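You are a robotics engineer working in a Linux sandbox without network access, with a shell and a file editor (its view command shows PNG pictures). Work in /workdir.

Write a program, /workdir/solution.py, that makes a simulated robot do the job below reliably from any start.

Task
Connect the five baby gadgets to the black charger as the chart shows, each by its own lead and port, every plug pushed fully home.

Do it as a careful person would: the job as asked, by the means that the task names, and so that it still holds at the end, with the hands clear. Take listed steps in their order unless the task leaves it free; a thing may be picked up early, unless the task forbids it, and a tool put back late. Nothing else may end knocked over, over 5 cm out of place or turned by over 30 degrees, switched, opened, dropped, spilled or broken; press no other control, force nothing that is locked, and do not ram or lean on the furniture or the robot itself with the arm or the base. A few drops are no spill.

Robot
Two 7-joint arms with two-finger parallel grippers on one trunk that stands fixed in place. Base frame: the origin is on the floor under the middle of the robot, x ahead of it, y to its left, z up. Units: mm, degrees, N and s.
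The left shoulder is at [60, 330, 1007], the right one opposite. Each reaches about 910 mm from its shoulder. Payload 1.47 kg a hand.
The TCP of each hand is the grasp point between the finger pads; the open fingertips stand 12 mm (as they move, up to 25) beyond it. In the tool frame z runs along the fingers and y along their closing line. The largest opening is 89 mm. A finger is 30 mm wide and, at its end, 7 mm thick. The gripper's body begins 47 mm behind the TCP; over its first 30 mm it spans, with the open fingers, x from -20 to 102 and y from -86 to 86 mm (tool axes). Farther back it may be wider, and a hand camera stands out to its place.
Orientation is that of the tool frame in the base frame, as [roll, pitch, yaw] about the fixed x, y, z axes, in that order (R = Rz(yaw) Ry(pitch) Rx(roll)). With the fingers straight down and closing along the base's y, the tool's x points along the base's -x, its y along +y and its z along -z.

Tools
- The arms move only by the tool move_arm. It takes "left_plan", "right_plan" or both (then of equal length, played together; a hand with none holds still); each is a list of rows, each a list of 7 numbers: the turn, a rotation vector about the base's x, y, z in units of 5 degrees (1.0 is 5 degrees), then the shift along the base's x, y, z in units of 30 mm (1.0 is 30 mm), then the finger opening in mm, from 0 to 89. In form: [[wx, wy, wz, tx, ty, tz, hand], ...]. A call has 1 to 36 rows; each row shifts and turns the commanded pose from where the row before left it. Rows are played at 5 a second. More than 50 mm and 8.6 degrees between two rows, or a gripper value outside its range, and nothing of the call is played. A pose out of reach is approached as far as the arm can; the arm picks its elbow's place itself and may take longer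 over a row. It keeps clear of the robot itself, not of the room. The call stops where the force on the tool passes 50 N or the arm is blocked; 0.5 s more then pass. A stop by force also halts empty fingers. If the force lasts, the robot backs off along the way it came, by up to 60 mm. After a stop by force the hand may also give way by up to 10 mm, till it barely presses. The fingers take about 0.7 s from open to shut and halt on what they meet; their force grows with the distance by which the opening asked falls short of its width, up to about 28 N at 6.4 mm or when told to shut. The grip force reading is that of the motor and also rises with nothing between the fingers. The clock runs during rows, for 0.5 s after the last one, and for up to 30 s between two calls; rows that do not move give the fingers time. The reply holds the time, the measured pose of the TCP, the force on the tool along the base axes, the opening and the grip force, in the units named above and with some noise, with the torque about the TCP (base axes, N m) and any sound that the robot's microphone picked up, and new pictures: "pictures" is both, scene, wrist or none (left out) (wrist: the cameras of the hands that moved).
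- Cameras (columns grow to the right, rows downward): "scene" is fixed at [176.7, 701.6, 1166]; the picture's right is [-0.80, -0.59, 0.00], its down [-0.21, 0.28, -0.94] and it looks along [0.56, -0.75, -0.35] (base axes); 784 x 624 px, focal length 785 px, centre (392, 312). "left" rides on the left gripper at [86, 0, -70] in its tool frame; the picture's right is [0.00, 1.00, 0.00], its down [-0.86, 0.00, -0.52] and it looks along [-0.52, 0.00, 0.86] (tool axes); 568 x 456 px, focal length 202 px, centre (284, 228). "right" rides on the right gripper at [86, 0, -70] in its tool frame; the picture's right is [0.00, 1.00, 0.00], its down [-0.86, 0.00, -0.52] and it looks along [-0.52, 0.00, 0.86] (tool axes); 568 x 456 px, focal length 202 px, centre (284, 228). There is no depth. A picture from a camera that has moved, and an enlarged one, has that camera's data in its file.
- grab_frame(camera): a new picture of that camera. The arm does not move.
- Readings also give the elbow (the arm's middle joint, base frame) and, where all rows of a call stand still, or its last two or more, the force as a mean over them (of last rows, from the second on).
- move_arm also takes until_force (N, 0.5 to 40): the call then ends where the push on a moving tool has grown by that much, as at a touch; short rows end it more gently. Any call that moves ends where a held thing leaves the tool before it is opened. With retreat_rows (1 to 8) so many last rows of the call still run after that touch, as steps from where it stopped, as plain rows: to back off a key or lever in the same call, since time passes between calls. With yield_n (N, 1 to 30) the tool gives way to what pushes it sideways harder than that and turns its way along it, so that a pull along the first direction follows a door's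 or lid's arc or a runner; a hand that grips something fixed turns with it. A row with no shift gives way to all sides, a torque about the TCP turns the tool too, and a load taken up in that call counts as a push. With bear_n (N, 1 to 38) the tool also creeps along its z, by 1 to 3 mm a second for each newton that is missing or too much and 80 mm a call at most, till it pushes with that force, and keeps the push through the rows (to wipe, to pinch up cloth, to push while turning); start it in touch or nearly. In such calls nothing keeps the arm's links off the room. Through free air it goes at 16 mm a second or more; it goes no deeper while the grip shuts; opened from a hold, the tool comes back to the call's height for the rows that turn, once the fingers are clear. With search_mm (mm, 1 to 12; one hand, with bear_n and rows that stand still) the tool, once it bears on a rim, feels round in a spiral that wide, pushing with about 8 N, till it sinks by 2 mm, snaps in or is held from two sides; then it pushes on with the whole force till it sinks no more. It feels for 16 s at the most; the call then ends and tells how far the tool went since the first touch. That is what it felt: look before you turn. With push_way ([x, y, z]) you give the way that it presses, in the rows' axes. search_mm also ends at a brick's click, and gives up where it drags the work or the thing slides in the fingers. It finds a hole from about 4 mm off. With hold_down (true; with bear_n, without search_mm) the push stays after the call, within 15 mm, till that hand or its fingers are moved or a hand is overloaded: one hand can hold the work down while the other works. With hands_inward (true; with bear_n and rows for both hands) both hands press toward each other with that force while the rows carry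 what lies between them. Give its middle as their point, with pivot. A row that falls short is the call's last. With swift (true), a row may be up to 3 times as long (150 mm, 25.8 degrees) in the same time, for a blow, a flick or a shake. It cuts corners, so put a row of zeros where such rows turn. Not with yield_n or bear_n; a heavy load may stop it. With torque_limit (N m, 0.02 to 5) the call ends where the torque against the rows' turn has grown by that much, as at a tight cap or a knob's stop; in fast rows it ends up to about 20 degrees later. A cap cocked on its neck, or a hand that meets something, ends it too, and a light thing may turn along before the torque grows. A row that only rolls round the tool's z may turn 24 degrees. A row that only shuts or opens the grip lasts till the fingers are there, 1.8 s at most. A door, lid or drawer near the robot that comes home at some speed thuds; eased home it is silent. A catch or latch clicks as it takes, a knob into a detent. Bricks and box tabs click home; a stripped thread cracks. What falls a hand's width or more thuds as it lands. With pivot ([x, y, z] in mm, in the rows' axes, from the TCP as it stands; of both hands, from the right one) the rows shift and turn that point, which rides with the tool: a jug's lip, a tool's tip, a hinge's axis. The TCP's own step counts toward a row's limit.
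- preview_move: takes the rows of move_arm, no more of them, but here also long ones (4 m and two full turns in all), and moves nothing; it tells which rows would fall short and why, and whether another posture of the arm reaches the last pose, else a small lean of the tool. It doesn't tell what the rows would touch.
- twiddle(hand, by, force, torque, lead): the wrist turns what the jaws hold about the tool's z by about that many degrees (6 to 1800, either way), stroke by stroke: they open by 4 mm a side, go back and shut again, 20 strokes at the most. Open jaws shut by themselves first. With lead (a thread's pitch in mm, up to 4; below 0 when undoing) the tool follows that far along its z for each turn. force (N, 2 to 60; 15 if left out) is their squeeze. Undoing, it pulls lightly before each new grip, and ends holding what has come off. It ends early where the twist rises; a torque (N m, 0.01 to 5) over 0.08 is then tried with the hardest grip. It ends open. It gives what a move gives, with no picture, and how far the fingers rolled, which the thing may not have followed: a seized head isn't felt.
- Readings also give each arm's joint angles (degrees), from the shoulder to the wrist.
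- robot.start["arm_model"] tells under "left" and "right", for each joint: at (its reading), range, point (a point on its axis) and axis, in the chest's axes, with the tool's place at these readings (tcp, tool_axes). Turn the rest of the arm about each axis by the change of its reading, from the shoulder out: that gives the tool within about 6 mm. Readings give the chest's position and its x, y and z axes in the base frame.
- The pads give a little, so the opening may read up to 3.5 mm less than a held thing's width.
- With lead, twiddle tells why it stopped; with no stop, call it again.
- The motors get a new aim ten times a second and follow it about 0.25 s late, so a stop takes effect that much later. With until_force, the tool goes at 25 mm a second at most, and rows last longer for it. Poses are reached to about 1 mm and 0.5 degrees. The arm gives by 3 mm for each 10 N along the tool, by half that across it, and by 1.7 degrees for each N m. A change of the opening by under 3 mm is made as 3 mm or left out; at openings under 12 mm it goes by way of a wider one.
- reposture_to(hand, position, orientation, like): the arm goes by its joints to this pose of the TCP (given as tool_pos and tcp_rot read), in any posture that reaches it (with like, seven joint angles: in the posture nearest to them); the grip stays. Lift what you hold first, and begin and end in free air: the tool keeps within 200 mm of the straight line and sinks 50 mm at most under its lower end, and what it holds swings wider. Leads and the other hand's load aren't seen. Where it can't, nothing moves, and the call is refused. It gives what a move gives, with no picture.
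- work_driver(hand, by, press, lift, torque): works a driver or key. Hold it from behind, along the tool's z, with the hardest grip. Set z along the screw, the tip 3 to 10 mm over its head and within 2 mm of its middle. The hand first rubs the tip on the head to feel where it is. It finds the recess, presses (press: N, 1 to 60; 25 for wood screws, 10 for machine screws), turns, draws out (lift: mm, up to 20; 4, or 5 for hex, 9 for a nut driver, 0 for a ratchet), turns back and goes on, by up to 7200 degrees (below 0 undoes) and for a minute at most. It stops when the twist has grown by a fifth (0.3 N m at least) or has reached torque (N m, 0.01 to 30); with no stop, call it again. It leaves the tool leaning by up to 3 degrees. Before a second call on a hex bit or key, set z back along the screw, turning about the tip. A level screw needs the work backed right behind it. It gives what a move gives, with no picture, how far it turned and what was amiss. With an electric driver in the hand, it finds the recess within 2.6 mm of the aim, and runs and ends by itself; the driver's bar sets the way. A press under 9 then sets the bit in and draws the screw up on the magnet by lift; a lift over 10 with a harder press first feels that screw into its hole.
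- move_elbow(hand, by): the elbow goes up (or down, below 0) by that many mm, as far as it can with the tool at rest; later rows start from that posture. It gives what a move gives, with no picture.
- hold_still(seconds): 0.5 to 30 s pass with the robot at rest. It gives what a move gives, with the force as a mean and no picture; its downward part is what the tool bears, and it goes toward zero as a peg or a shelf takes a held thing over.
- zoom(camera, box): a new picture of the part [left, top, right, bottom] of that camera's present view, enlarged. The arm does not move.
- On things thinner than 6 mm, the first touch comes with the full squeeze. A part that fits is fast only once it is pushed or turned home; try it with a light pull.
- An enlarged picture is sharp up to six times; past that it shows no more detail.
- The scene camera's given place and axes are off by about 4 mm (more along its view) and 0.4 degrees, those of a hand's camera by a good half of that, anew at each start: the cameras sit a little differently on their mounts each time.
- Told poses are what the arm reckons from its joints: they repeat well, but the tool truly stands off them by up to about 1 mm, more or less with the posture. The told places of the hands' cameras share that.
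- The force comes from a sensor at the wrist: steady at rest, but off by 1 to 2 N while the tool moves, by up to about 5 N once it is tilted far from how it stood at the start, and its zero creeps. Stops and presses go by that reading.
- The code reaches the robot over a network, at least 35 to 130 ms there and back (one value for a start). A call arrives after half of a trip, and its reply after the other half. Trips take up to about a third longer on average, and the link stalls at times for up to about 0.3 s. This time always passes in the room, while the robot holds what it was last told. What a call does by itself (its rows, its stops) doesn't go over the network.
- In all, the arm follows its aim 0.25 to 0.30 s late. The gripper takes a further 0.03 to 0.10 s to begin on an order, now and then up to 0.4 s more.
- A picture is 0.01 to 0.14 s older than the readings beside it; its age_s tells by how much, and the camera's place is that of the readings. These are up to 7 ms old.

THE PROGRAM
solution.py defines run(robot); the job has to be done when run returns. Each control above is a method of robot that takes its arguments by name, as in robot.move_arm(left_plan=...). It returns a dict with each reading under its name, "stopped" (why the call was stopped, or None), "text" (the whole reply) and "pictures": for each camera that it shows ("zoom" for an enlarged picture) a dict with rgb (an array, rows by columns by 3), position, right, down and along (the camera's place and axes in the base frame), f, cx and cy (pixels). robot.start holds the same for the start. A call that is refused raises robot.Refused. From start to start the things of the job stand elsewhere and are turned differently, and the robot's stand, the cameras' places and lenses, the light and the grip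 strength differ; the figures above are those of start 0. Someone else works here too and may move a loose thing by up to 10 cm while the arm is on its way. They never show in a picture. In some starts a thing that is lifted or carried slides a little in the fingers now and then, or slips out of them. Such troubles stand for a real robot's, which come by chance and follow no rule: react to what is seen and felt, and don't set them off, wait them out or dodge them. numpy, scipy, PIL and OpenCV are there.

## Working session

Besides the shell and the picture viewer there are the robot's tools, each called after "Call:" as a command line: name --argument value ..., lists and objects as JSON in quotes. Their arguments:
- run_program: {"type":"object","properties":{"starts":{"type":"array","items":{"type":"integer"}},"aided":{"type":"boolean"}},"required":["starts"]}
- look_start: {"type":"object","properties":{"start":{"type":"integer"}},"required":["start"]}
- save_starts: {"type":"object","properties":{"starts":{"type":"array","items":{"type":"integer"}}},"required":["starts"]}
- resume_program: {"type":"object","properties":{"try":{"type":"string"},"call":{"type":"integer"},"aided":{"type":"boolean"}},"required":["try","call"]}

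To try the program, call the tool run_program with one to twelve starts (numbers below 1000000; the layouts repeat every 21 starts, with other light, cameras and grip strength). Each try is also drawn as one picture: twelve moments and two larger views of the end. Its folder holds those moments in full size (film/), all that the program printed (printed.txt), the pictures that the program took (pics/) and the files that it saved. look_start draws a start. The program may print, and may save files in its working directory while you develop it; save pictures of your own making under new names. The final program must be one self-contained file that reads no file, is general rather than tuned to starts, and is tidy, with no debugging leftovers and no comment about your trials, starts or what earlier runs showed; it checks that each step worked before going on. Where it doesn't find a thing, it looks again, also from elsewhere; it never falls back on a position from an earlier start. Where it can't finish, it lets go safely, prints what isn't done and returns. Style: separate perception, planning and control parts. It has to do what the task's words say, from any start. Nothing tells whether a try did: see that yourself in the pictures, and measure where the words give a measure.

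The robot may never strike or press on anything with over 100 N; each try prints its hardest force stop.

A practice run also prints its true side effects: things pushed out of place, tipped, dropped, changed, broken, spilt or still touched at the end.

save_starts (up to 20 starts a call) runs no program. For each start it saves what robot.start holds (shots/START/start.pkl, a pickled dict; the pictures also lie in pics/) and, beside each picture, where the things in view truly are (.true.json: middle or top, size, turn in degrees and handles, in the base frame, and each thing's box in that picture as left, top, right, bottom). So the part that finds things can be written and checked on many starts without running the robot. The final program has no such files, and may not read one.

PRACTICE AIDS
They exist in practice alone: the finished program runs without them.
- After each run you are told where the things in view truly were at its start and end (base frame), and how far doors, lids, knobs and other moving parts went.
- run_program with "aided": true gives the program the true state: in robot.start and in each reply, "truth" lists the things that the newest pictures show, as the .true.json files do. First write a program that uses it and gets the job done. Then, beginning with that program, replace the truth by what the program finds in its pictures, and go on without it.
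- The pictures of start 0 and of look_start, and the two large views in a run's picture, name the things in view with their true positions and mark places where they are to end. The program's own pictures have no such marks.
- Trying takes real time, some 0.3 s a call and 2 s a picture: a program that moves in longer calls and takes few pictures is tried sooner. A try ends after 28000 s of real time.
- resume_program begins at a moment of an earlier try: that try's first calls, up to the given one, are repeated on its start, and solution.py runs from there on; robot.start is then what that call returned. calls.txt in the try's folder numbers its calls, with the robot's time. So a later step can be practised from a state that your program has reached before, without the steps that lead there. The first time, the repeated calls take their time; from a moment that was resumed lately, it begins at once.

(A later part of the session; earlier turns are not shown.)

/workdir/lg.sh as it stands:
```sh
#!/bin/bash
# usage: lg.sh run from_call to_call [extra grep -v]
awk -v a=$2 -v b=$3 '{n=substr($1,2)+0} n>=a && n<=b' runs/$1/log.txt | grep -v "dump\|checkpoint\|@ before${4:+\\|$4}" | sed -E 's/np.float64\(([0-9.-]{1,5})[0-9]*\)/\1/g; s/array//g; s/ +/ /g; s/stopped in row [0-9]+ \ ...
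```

View /workdir/v/a.png

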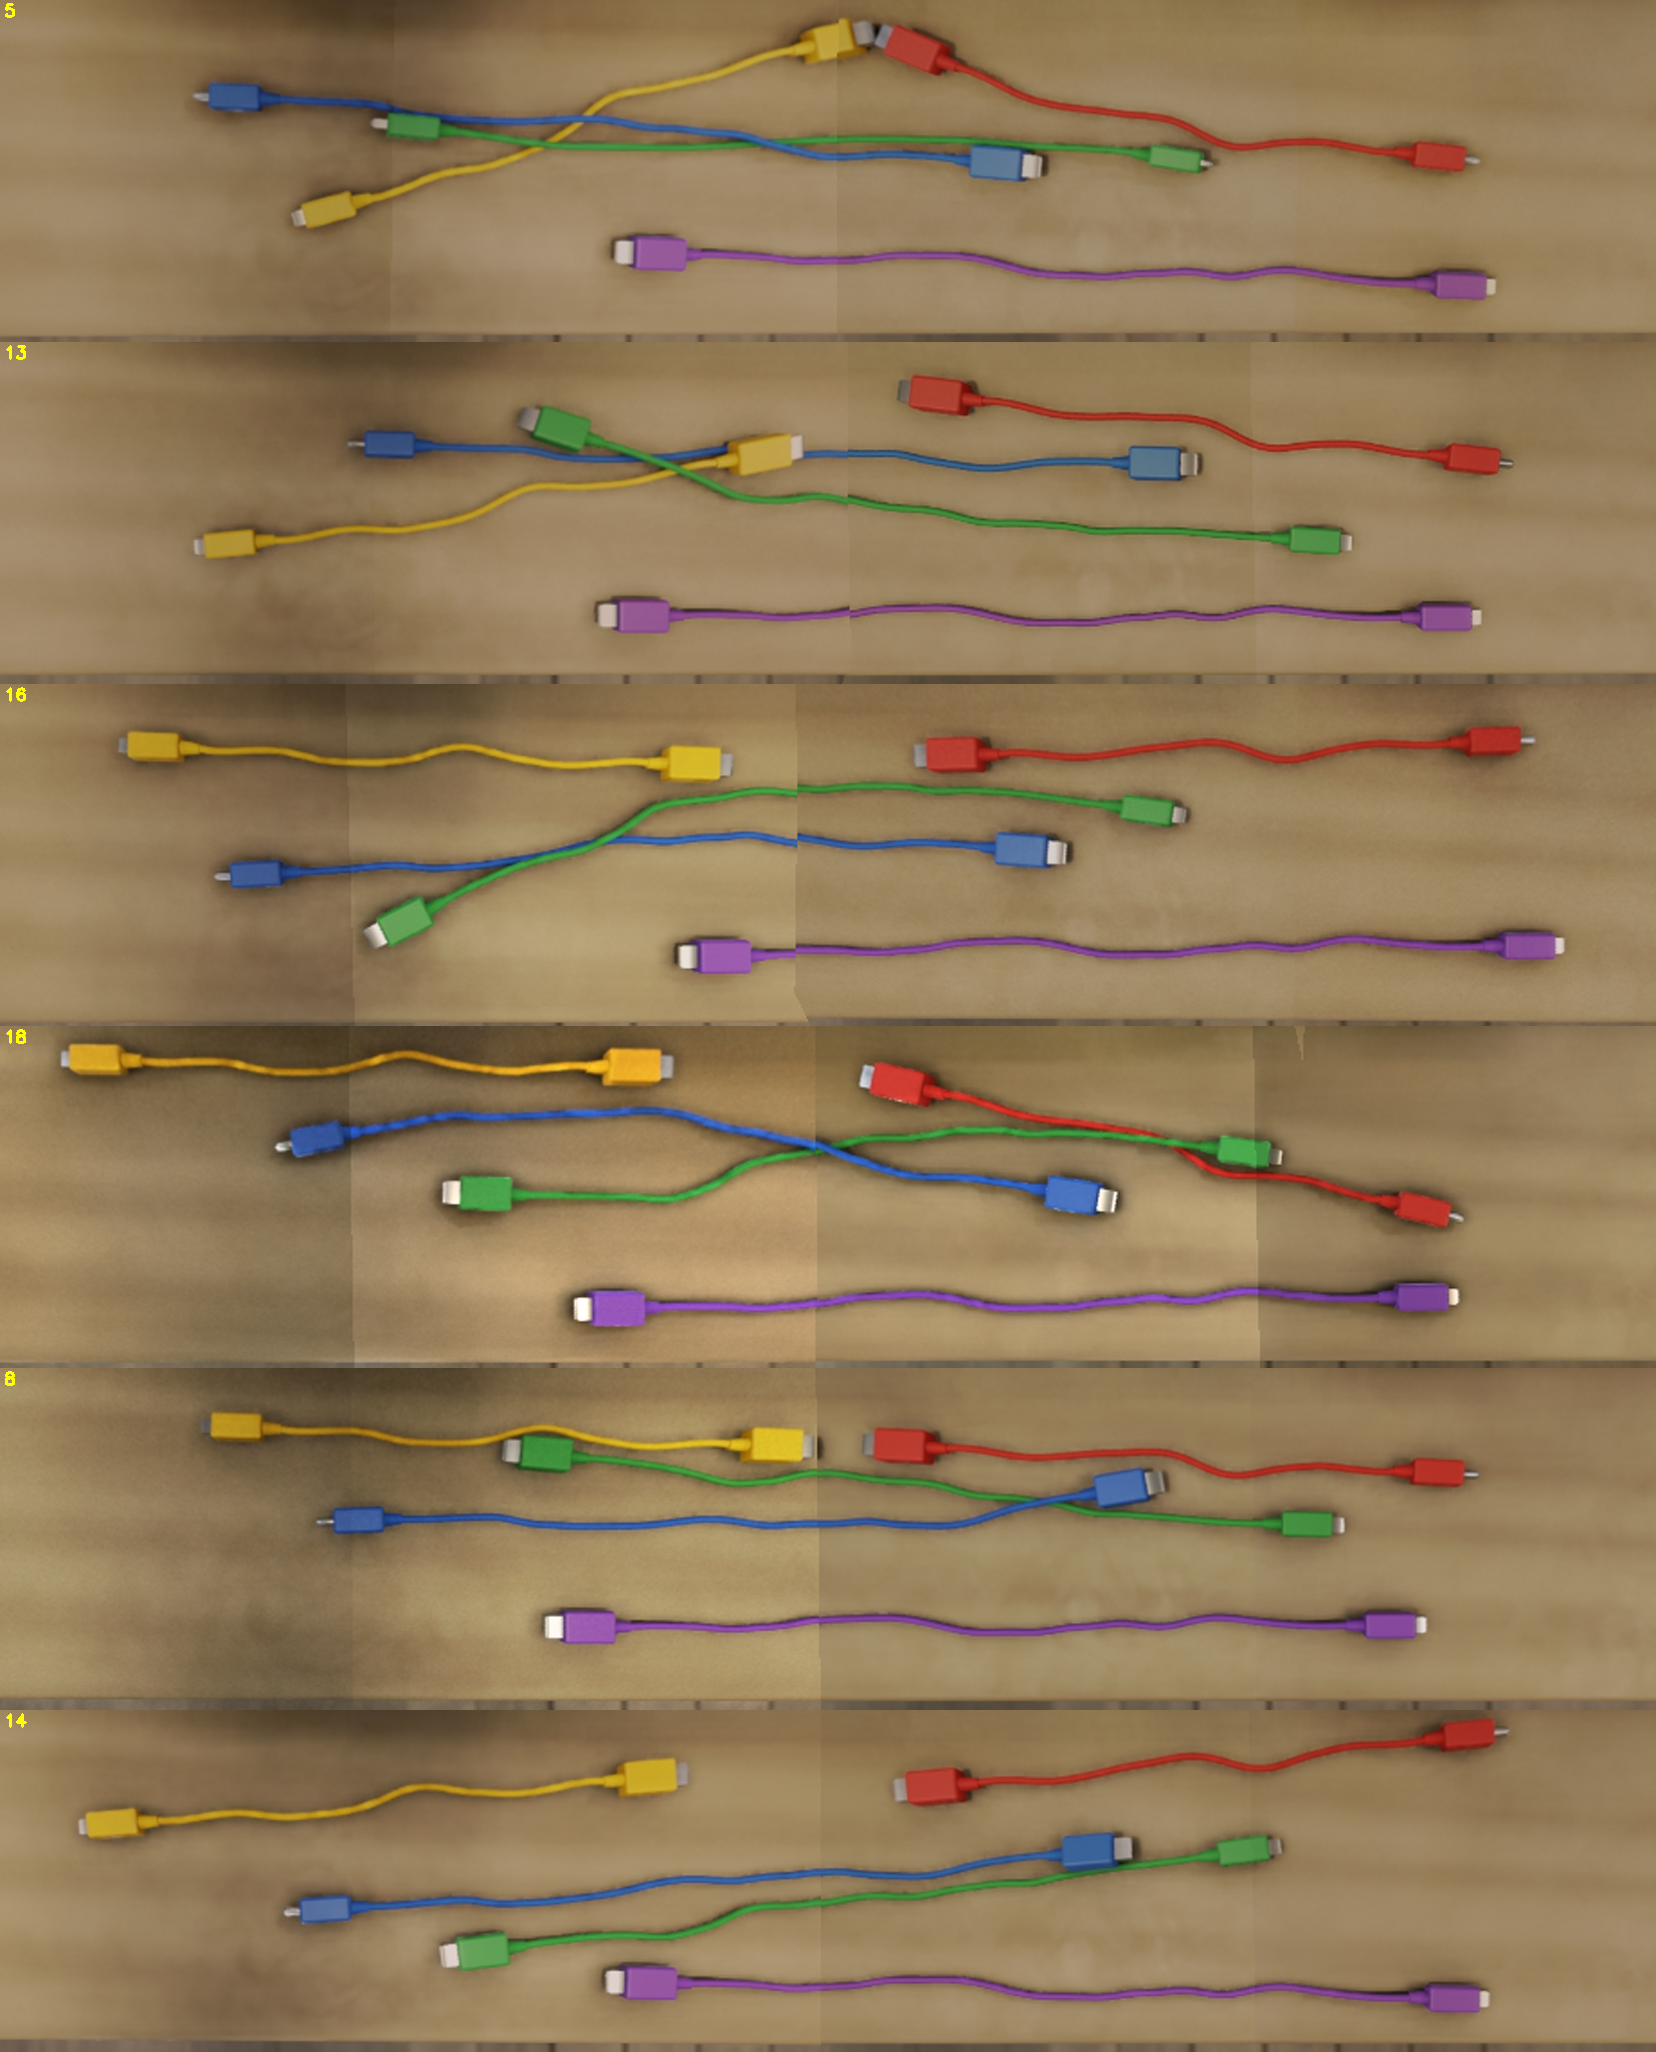

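```bash
cd /workdir && ./lg.sh 018_start46 120 240 "order\|survey\|fits" | cut -c1-200; echo; ./lg.sh 018_start52 160 199 "order\|survey\|fits" | cut -c1-200; ./lg.sh 018_start52 300 364 "order\|survey" | cut -c1-250; echo; ./lg.sh 018_start58 118 268 "order\|survey\|fits" | cut -c1-220; ./lg.sh 018_start59 315 335 "order\|survey\|fits"
```

```text
[120 164s] pick large yellow plug right 0.0 
[127 173s] touch True 0.42 0.5 [-0.4 -0.2 0.7] ([635.9, 9. , 766.1, -43.2, 4. , 0. ]), opening=26.0, cost=0.8, over_cord=np.False_)
[130 176s] held 17.9 was [6.6 0. -21. 0. -4.2 -0. ] is [6.4 0. -21.1 -0. -4. 0.1] 0.99
[136 187s] held 17.9 was [6.4 0. -21.1 -0. -4. 0. ] is [6.4 -0. -21.1 -0. -3.9 0. ] 0.98
[136 187s] socket 1 [-0. -1. 0.7] 0.98
[138 189s] aim 58.8 [0.9 -0.5 0.3 0. 0.2 0.3]
[146 196s] adv 1.5 56.0/0/0,0 58.8/0/0,0 59.5/-0/0,0 59.6/-0/0,0 60.1/0/-0,-1 60.1/0/0,-2 60.4/1/1,-2 60.4/2/2,-2
[151 200s] adv 12 60.6/5/1,-0 60.6/4/1,-1 60.7/5/2,-0 60.7/5/2,-0 61.5/6/2,-0
[181 225s] adv 32.0 61.5/6/2,-0 61.9/7/3,0 61.9/7/3,0 61.9/7/4,-0 61.9/7/4,-0 61.9/10/4,1 61.9/10/4,0 62.1/9/4,0 62.1/9/4,0 62.1/9/5,0 62.2/10/5,0 62.3/11/4,2 62.3/11/5,2 62.4/12/5,1 62.4/12/5,1 63.6/
[182 227s] push False e55.1/-0/1,-1 17.9
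[184 228s] stuck True e55.1/-0/1,-1 e55.0/-2/2,0 e55.1/4/0,3
[187 232s] again 17.9
[196 239s] adv 32.0 57.0/5/1,2 58.8/4/1,1 60.7/4/2,1 63.4/4/2,1 63.8/8/-0,2 64.1/14/-3,4 65.0/17/-4,4 66.9/15/-1,3 69.2/13/-1,1*
[198 241s] push True 69.2/15/-0,2* e69.2/4/-1,2 17.9
[206 248s] not seen at home large yellow plug
[208 252s] pick large blue plug right 0.0 
[215 263s] touch True 0.12 0.46 [-0.7 -0.4 0.2] ([593.7, -31.9, 766.1, -86.1, 4. , 0. ]), opening=30.0, cost=0.0, over_cord=np.False_)
[218 265s] held 17.9 was [5.6 0. -21. 0. -5.2 -0. ] is [5.6 0. -21. 0. -4.9 -0. ] 1.0
[224 276s] held 17.9 was [5.6 0. -21. 0. -4.9 -0. ] is [5.7 -0. -20.9 -0. -4.8 0.1] 0.99
[224 276s] socket 21 [0. -0.6 0.8] 0.55
[224 276s] PRINT socket missed
[224 276s] lay down [584.4 41.1 746.4 0. 0. 0. ]

[160 214s] pick small blue plug left 0.0 
[167 226s] touch True 0.83 0.5 [-0.2 0. 0.6] ([603.5, 237.9, 767.6, 58.6, 12. , -0. ]), opening=26.0, cost=0.0, over_cord=np.False_)
[170 229s] held 14.1 was [6.5 0. -23.5 0. -13.7 -0. ] is [6.5 0. -23.5 -0. -13.8 0.1] 0.93
[176 240s] held 14.1 was [6.5 0. -23.5 -0. -13.8 0. ] is [6.5 -0. -23.5 -0. -14. 0. ] 1.0
[176 240s] socket 21 [0. -4. -3.] 0.45
[176 240s] PRINT socket missed
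[176 240s] lay down [584.1 319.2 746.3 0. 0. 0. ]
[193 260s] sockets ('r', [689.0, 319.2, 777.3]) ('p', [688.0, 67.8, 777.6]) ('p', [688.1, 29.8, 777.6]) ('p', [687.7, -8.1, 778.0]) ('p', [687.6, -45.9, 777.5]) ('r', [687.6, -133.9, 777.7]) ('f', [68
[199 263s] pick small blue plug left 0.0 
[300 399s] pick large red plug left 0.0 
[302 403s] fits 0.88 l0 [639.4, -66.0, 745.6, 85.0, -0.4, -0.4] 0.53 l1 [637.7, -70.0, 750.2, 86.2, 0.1, 17.8]
[304 405s] fits 0.88 l0 [639.2, -66.3, 746.5, 85.0, -1.5, -0.5] 0.49 s0 [639.0, -66.9, 747.2, 96.8, -1.6, 3.2]
[307 410s] touch True 0.23 0.51 [0.4 -0.1 0.5] ([631.5, -72.8, 771.3, 85. , 4. , -16. ]), opening=31.65, cost=8.0, over_cord=np.False_)
[309 412s] press stopped the force on the tool passed its limit at 50 N (the readings are from after the stop); the commanded pose is now the measured one
[309 412s] PRINT red lead: the left hand was stopped
[319 422s] better red lead [618.7 -256.4] [-30 -40] 0.48 1.79 0.97
[320 422s] pick Drag red right [618.7 -256.4] [-30 -40] [621.3 -261.9 765. -266.4 0. 0. ]
[325 436s] touch True -0.19 -0.29 [-0.1 -0.2 -0.2] ([621.2, -261.7, 765. , -268.7, 0. , 0. ]), opening=16.0, cost=0.0, over_cord=np.False_)
[327 438s] cord 3.7
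[342 456s] pick large red plug left 0.0 
[344 460s] fits 0.87 l0 [635.4, -109.3, 746.4, 72.5, -0.3, 0.0] 0.55 l1 [633.2, -112.8, 750.7, 74.7, 1.1, 21.3]
[346 462s] fits 0.87 l0 [635.2, -109.4, 746.7, 72.4, -1.3, 0.1] 0.53 s0 [634.7, -110.3, 747.8, 83.5, -1.5, 3.4]
[349 467s] touch True 0.48 0.51 [0.5 -0.1 0.2] ([628.3, -114.8, 770.1, 72.4, 4. , -12. ]), opening=31.24, cost=6.0, over_cord=np.False_)
[352 470s] held 19.2 was [5.9 0. -24.9 -0. -5.1 12. ] is [5.8 -0. -24.9 -0. -4.9 12.5] 0.94
[353 472s] press stopped the held thing left the tool; the commanded pose is now the measured one
[353 472s] PRINT red lead: the left hand was stopped
[358 479s] short left [609.1 -122.3 910.3 72.5 5. 0. ] [0.1 0.4 -16.1 0.1 -0.1 -2.2] None [0.3 0. -0.3] [37. 70. 24.7 20.7 -28.4 91.4 -61.9]
[363 482s] better red lead [587.7 -304.4] [30 -180] 0.81 1.38 0.99
[364 482s] pick Drag red right [587.7 -304.4] [30 -180] [590.3 -309.7 765. -266. 0. 0. ]

[118 184s] pick large yellow plug right 0.0 
[120 193s] short right [616.4 61.1 875.7 -89.7 4. 4. ] [0.8 2.5 -1.2 -0.1 -0.1 -0.1] None [0. 0.2 0.6] [29.5 49.1 13.2 61. -16.5 70.7 -46.3]
[126 199s] touch True 1.47 1.15 [-0.1 -0.3 0.9] ([623.4, 59. , 766.1, -92.3, 4. , 4. ]), opening=30.41, cost=2.0, over_cord=np.False_)
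[129 202s] held 18.4 was [5.4 0. -23. 0. -4. -4.7] is [5.6 0. -22.8 -0. -3.9 -3.7] 0.98
[135 213s] held 18.4 was [5.6 0. -22.8 -0. -3.9 -3.7] is [5.6 0. -22.7 0. -3.5 -3.6] 0.93
[135 213s] socket 1 [0. -0.5 1.4] 0.98
[137 216s] aim 58.14 [0.1 -0.4 -0.3 -0. -0.1 0.2]
[142 220s] adv 1.5 55.4/0/-0,-0 57.4/-0/-0,0 59.7/0/-0,0 61.5/1/1,-2 62.0/4/-0,0
[144 222s] adv 12 62.9/8/-3,1 63.2/10/-1,2
[174 250s] adv 32.0 63.2/11/-1,2 64.1/10/1,1 64.0/9/1,0 64.1/13/1,3 64.2/13/1,3 64.3/13/2,1 64.3/12/2,1 64.4/13/4,1 64.4/13/4,1 64.5/13/4,1 64.5/13/4,1 64.5/15/3,2 64.5/16/3,2 64.6/17/4,2 64.6/17/4,2 64.6/17/4,2 64.6/17/
[175 254s] push False e9.4/0/0,0 18.4
[177 261s] stuck False e9.4/0/0,0 e50.6/0/-0,-0 e94.6/-0/-0,0
[180 268s] short right [628.1 102.1 798.6 0.3 3.6 3.6] [-56.9 -29.4 -5.6 0.1 0.4 0.7] None [0.1 -0.2 -0.1] [35.4 42.5 3.2 86.8 -1.6 45. -141.4]
[180 268s] PRINT yellow lead: the right hand did not get where it should
[190 279s] hidden small red plug [563.1 -530.4]
[192 283s] pick large blue plug right 0.0 
[199 294s] touch True 4.56 1.47 [0.2 0.1 0.8] ([570.4, 14.3, 764.6, -84.1, 4. , 0. ]), opening=30.0, cost=5.852, over_cord=np.True_)
[202 296s] held 17.9 was [5. 0. -24.6 0. -5.7 -0. ] is [5. -0. -24.5 -0. -5.1 0.1] 0.97
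[208 307s] held 17.9 was [5. -0. -24.5 -0. -5.1 0. ] is [4.9 -0. -24.5 -0. -5. 0.1] 0.95
[208 307s] socket 21 [-0. -10.2 -7.1] 0.63
[210 309s] aim 50.48 [-1.3 0.9 -0.6 0.1 -0. -0.1]
[210 309s] adv 1.5
[211 310s] adv 12 46.5/4/0,1
[225 323s] adv 32.0 48.0/4/0,1 50.5/4/0,1 52.9/4/0,1 54.1/4/0,1 57.6/4/1,1 59.9/5/0,1 60.0/8/-0,2 59.9/13/-2,3 60.1/17/-3,4 60.2/22/-5,5 60.3/24/-4,5 60.7/28/-4,4 60.8/31/-4,5 60.9/34/-4,5
[226 324s] push False e61.1/5/0,2 17.9
[228 326s] stuck False e61.1/5/0,2 e59.6/0/0,-0 e60.5/0/0,0
[232 329s] held 17.9 was [4.9 -0. -24.5 -0. -5. 0. ] is [5. 0. -24.5 -0. -5.2 0. ] 0.94
[232 329s] socket 3 [-0. -5.1 1.3] 0.94
[234 332s] aim 59.81 [0.2 0.5 0.1 0.1 0. -0.2]
[237 334s] adv 1.5 57.2/0/1,-0 59.1/0/0,0 60.7/3/-0,1
[239 336s] adv 12 61.2/5/-0,2 62.5/9/-1,3
[245 341s] adv 32.0 62.8/13/-3,4 62.9/16/-3,4 64.1/19/-4,4 65.2/19/-2,2 65.4/24/-3,4 69.3/19/-2,2*
[247 344s] push True 69.3/24/-3,3* e69.4/4/-2,1 17.9
[255 351s] hidden small red plug [562.8 -530.4]
[255 351s] better yellow lead [528.8 85.6] [30 -200] 0.68 5.18 2.17
[257 355s] pick Drag yellow right [528.8 85.6] [30 -200] [534.7 83.5 763.7 -226.9 0. 0. ]
[259 362s] PRINT yellow lead: there is no bare cord to take
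[267 376s] hidden small red plug [560.8 -583.4]
[267 376s] better yellow lead [518.8 144.6] [60 200] 0.82 5.0 2.55
[268 376s] pick Drag yellow left [518.8 144.6] [60 200] [523. 149.3 763.7 251.4 0. 0. ]
[315 394s] pick small red plug right 0.0 
[323 412s] touch True 0.75 -0.07 [-0.4 0.2 0.9] ([593.7, -170.5, 767.3, -71.3, 12. , 0. ]), opening=26.0, cost=5.809, over_cord=np.True_)
[326 415s] held 14.0 was [4.5 -0. -29. -0. -12.6 -0. ] is [4. -0. -29.2 0. -11.8 -0. ] 0.99
[327 417s] lay down [617.1 -24.5 746.1 0. 0. 0. ]
```

```bash
cd /workdir; ls; wc -l src/*.py solution.py; ls tries 2>/dev/null | tail -30
```

```text
an1.py
an2.py
base0.py
base1.py
build.py
cal1.py
dev.py
e.py
ed.py
ev.py
firsts.py
forces.py
grasps.py
inits.py
kin.py
lg.sh
mont.py
pa.py
pics
runs
shots
show.py
solution.py
src
src_v1
src_v2
src_v3
st.py
start0
t.py
t_held.py
t_plan.py
util.py
v
x1.py
x2.py
x3.py
x4.py
    57 src/devtail.py
   104 src/p0_geometry.py
   211 src/p1_perception.py
   305 src/p2_scene.py
   522 src/p3_planning.py
   377 src/p4_control.py
   460 src/p5_job.py
  2038 solution.py
  4074 total
```

```bash
cd /workdir; cat src/p0_geometry.py; cat src/p1_perception.py
```

```text
"""Connects five gadgets to a charger, each by the lead and the port that the chart names.

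Units are mm, degrees and N. A pose is (x, y, z, yaw, tilt, roll). In a hand's own frame x points
the way a held plug points, y along the closing line and z up the fingers; in a plug's own frame
x points to its metal tip and z up.
"""
from dataclasses import dataclass, field
from itertools import permutations, product

import cv2
import numpy as np
from scipy.optimize import least_squares, linear_sum_assignment
from scipy.spatial import cKDTree
from scipy.spatial.transform import Rotation


# ---------------------------------------------------------------------------------------------
# Geometry and dimensions
# ---------------------------------------------------------------------------------------------

TOOL_TO_HAND = np.diag([-1.0, 1.0, -1.0])
CAMERA_MOUNT = np.array([[0.0, 0.8563, 0.5165, -85.5],
                         [1.0, 0.0, 0.0, 0.0],
                         [0.0, 0.5165, -0.8563, 70.0],
                         [0.0, 0.0, 0.0, 1.0]])
PICTURE_SIZE = np.array([568, 456])
WIDE_OPEN = 89.0
FINGER_REACH = 24.7
FINGER_HALF_WIDTH = 15.0
FINGER_THICKNESS = 7.0

PLUG_LENGTH = 28.0
PLUG_THICKNESS = 12.0
PLUG_WIDTH = {"large": 18.0, "small": 14.0}
PLUG_ROUNDING = 1.8
CORD_THICKNESS = 4.0
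SLEEVE_THICKNESS = 7.2
SOCKET_HEIGHT = 37.0
PORT_PITCH = 38.0
SOCKET_SIZE = {"port": (13.0, 5.5), "flat": (9.0, 3.4), "round": (6.3, 6.3)}
TIP_LENGTH = {"port": 9.0, "flat": 6.5, "round": 10.0}


@dataclass(frozen=True)
class Shape:
    """A plug's body, as it lies."""
    size: str
    on_side: bool = False

    @property
    def width(self):
        return PLUG_THICKNESS if self.on_side else PLUG_WIDTH[self.size]

    @property
    def height(self):
        return PLUG_WIDTH[self.size] if self.on_side else PLUG_THICKNESS


class Setback(Exception):
    """A step did not work out; the job may try it again."""


class OutOfReach(Setback):
    """Neither arm can follow a path."""


def frame(x=0.0, y=0.0, z=0.0, yaw=0.0, tilt=0.0, roll=0.0):
    matrix = np.eye(4)
    matrix[:3, :3] = Rotation.from_euler("ZXY", [yaw, roll, -tilt], degrees=True).as_matrix()
    matrix[:3, 3] = x, y, z
    return matrix


def unwrap(angle, near, period=360.0):
    return near + (angle - near + period / 2) % period - period / 2


def pose_of(matrix, near_yaw=0.0):
    yaw, roll, pitch = Rotation.from_matrix(matrix[:3, :3]).as_euler("ZXY", degrees=True)
    return np.array([*matrix[:3, 3], unwrap(yaw, near_yaw), -pitch, roll])


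def shifted(pose, x=0.0, y=0.0, z=0.0, yaw=0.0, tilt=0.0, roll=0.0):
    return np.asarray(pose, float) + [x, y, z, yaw, tilt, roll]


def advanced(pose, ahead, up=0.0):
    """The pose, moved level along its own heading, and up."""
    return shifted(pose, *(ahead * frame(yaw=pose[3])[:2, 0]), up)


def transform(matrix, points):
    return np.asarray(points, float) @ matrix[:3, :3].T + matrix[:3, 3]


def unit(vectors):
    return vectors / np.linalg.norm(vectors, axis=-1, keepdims=True)


def disc(diameter):
    size = int(diameter) // 2 * 2 + 1
    return cv2.getStructuringElement(cv2.MORPH_ELLIPSE, (size, size))


# ---------------------------------------------------------------------------------------------
# Perception: pictures and outlines
# ---------------------------------------------------------------------------------------------

# Hue, half width of the hue window, least saturation.
LEAD_COLOURS = {"yellow": (46, 12, 0.62), "red": (0, 13, 0.55), "green": (116, 30, 0.30),
                "blue": (220, 18, 0.33), "purple": (282, 32, 0.28)}
# Mixes of red, green and blue that are high on a lead of that colour and low on all around it.
COLOUR_CONTRAST = {"yellow": (0.1, 0.9, -1.0), "red": (1.0, -1.0, 0.0), "green": (-0.8, 1.0, -0.2),
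                   "blue": (-0.8, -0.2, 1.0), "purple": (0.2, -1.0, 0.8)}


@dataclass
class View:
    """A picture with the frames of its camera and of the hand that carries it."""
    rgb: np.ndarray
    camera: np.ndarray
    hand: np.ndarray
    focal: float
    centre: np.ndarray

    @classmethod
    def from_picture(cls, picture, correction):
        told = np.eye(4)
        axes = np.column_stack([picture["right"], picture["down"], picture["along"]])
        told[:3, :3] = Rotation.from_matrix(axes).as_matrix()
        told[:3, 3] = picture["position"]
        hand = told @ np.linalg.inv(CAMERA_MOUNT)
        return cls(np.asarray(picture["rgb"]), hand @ correction @ CAMERA_MOUNT, hand,
                   float(picture["f"]), np.array([picture["cx"], picture["cy"]], float))

    @property
    def eye(self):
        return self.camera[:3, 3]

    def from_hand(self):
        """The same view, in the hand's own frame."""
        return View(self.rgb, np.linalg.inv(self.hand) @ self.camera, np.eye(4), self.focal, self.centre)

    def depth(self, points):
        return (np.asarray(points, float) - self.eye) @ self.camera[:3, 2]

    def project(self, points):
        local = (np.asarray(points, float) - self.eye) @ self.camera[:3, :3]
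        return self.centre + self.focal * local[..., :2] / np.maximum(local[..., 2:], 1.0)

    def shows(self, points, margin=2):
        pixels = self.project(points)
        return np.all((pixels > margin) & (pixels < PICTURE_SIZE - margin), axis=-1)

    def ray(self, pixels):
        slopes = (np.asarray(pixels, float) - self.centre) / self.focal
        return slopes @ self.camera[:3, :2].T + self.camera[:3, 2]

    def on_plane(self, pixels, axis, level):
        """Where the pixels' rays meet the plane on which the given coordinate equals level."""
        rays = self.ray(pixels)
        return self.eye + rays * ((level - self.eye[axis]) / rays[..., axis])[..., None]

    def smooth(self, sigma=0.9):
        return cv2.GaussianBlur(self.rgb.astype(np.float32), (0, 0), sigma)


def sample(image, pixels):
    spots = (pixels - 0.5).astype(np.float32)
    return cv2.remap(image, spots[..., 0], spots[..., 1], cv2.INTER_LINEAR, borderMode=cv2.BORDER_REPLICATE)


def triangulate(sightings):
    """The point nearest to the rays of (view, pixel) pairs."""
    across = [np.eye(3) - np.outer(ray, ray) for ray in (unit(v.ray(pixel)) for v, pixel in sightings)]
    return np.linalg.solve(sum(across), sum(a @ v.eye for a, (v, _) in zip(across, sightings)))


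def colour_masks(rgb, leniency=1.0):
    hue, saturation, value = cv2.split(cv2.cvtColor(rgb.astype(np.float32) / 255, cv2.COLOR_RGB2HSV))
    masks = {}
    for colour, (middle, window, least) in LEAD_COLOURS.items():
        masks[colour] = ((np.abs(unwrap(hue, middle) - middle) < window) & (saturation > least * leniency)
                         & (saturation * value > 0.2 * least * leniency))
    return masks


def colour_field(view, colour):
    """An image that steps down at the outline of a plug of that colour."""
    rgb = view.smooth(1.2)
    return rgb @ np.float32(COLOUR_CONTRAST[colour]) / (0.5 * rgb.max(axis=2) + 50)


def darkness_field(view):
    return -np.log(view.smooth(1.2).max(axis=2) + 40)


def match_edges(view, image, points, tangents, outward, reach):
    """Looks across each model edge for the image's steepest step down, within reach (mm)."""
    pixels = view.project(points)
    along = unit(view.project(points + 0.1 * tangents) - pixels)
    normals = np.stack([-along[:, 1], along[:, 0]], axis=1)
    normals *= np.sign(np.sum((view.project(points + 0.1 * outward) - pixels) * normals, axis=1))[:, None]
    scale = view.focal / view.depth(points)
    offsets = np.linspace(-reach, reach, 81)[None, :] * scale[:, None]
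    profiles = sample(image, pixels[:, None] + normals[:, None] * offsets[..., None])
    drop = -np.gradient(profiles, axis=1) / (offsets[:, 1:2] - offsets[:, :1])
    best = np.argmax(drop * (1 - 0.4 * np.linspace(-1, 1, 81) ** 2), axis=1)
    rows = np.arange(len(best))
    strength = drop[rows, best] * (view.shows(points, 4) & (best > 0) & (best < 80))
    weights = np.clip(strength / max(0.5 * np.percentile(strength, 80), 0.008) - 0.25, 0, 1)
    return pixels + normals * offsets[rows, best][:, None], normals / scale[:, None], weights


def fit_outline(edges_from, views, images, pose, spread, reaches, start=None):
    """Fits a rigid body's pose to its outline in the views, staying within about spread of pose.

    edges_from(eye) gives the body's outline as seen from there, in the body's frame. Returns the
    pose and the share of the outline that the pictures bear out.
    """
    expected = np.asarray(pose, float)
    pose = expected if start is None else start
    for reach in reaches:
        body = frame(*pose)
        matches = []
        for view, image in zip(views, images):
            points, tangents, outward = edges_from(transform(np.linalg.inv(body), view.eye))
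            matches.append((view, points, *match_edges(view, image, transform(body, points),
                                                       tangents @ body[:3, :3].T, outward @ body[:3, :3].T, reach)))

        def gaps(candidate):
            moved = frame(*candidate)
            return np.concatenate([np.sum((view.project(transform(moved, points)) - found) * normals, axis=1)
                                   for view, points, found, normals, _ in matches])

        weights = np.concatenate([match[-1] for match in matches])
        for _ in range(4):
            gap = gaps(pose)
            trust = weights / (1 + (gap / (0.2 * reach)) ** 2) / 0.4 ** 2
            slope = np.column_stack([(gaps(pose + step) - gap) / 0.01 for step in 0.01 * np.eye(6)])
            prior = 1 / np.asarray(spread, float) ** 2
            pose = pose - np.linalg.solve(slope.T @ (slope * trust[:, None]) + np.diag(prior),
                                          slope.T @ (trust * gap) + prior * (pose - expected))
    return pose, float(np.mean(np.exp(-(gaps(pose) / 0.35) ** 2) * (weights > 0.2)))


def points_along(segments, count):
    """Spreads points over (start, end, outward) segments; gives them with tangents and outward ways."""
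    start, end, outward = (np.repeat(np.array(part, float), count, axis=0) for part in zip(*segments))
    share = np.tile((np.arange(count) + 0.5) / count, len(segments))[:, None]
    return start + share * (end - start), unit(end - start), outward


def finger_outline(opening):
    """The edges that the two wide open fingers show to their own camera."""
    segments = []
    for side in (1, -1):
        pad, end = side * opening / 2, -10.4
        back = pad + side * FINGER_THICKNESS
        segments += [((-15, pad + 3 * side, end), (-15, pad + 6 * side, end), (0, 0, -1)),
                     ((-15, back, end + 7), (-15, back, end + 1), (0, side, 0)),
                     ((10, pad, end - 1), (-11, pad, end - 1), (0, -side, 0)),
                     ((15.4, pad, end + 28), (15.4, pad, end + 7), (0, -side, 0))]
    return lambda eye: points_along(segments, 12)


def plug_outline(shape):
    """The outline of a plug's body, a box with rounded edges."""
    half = np.array([PLUG_LENGTH, shape.width, shape.height]) / 2 - PLUG_ROUNDING

    def edges_from(eye):
        segments = []
        for axis, run in enumerate(np.eye(3)):
            first, second = np.eye(3)[[(axis + 1) % 3, (axis + 2) % 3]]
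            for a, b in ((first, second), (first, -second), (-first, second), (-first, -second)):
                middle = (a + b) * half
                for normal in unit(np.cross(run, middle - eye)) * np.array([[1], [-1]]):
                    if normal @ a >= 0 and normal @ b >= 0:
                        centre = middle + PLUG_ROUNDING * normal
                        segments.append((centre - run * half, centre + run * half, normal))
        return points_along(segments, 16)
    return edges_from


def held_outline(shape):
    """The front and rear edges of a gripped plug; its sides blur with their images in the pads."""
    def edges_from(eye):
        points, tangents, outward = plug_outline(shape)(eye)
        clear = (np.abs(tangents[:, 1]) > 0.9) & ((points[:, 0] > 0) | (np.abs(points[:, 1]) > SLEEVE_THICKNESS / 2))
        return points[clear], tangents[clear], outward[clear]
    return edges_from


def socket_outline(kind):
    """The rim of a socket's opening, in a frame whose x runs into it."""
    wide, high = np.array(SOCKET_SIZE[kind]) / 2
    if kind == "round":
        turn = np.radians(np.arange(0, 361, 30))
        corners = np.column_stack([0 * turn, wide * np.cos(turn), high * np.sin(turn)])
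    else:
        corners = np.array([(0, wide, high), (0, -wide, high), (0, -wide, -high), (0, wide, -high), (0, wide, high)])
    segments = [(a, b, unit(a + b)) for a, b in zip(corners, corners[1:])]
    return lambda eye: points_along(segments, 48 // len(segments))


def camera_correction(view, opening):
    """How a hand's camera sits off its told place, from the fingers in its picture; None if unclear."""
    view = view.from_hand()
    image = darkness_field(view)
    fits = [fit_outline(finger_outline(opening), [view], [image], np.zeros(6), (4, 3, 4, 0.2, 0.05, 0.2),
                        (3, 2, 1, 0.8), start=np.array([0, 0, height, 0, 0, 0.0])) for height in (-3, 0, 3)]
    pose, support = max(fits, key=lambda fit: fit[1])
    return np.linalg.inv(frame(*pose)) if support > 0.55 else None
```

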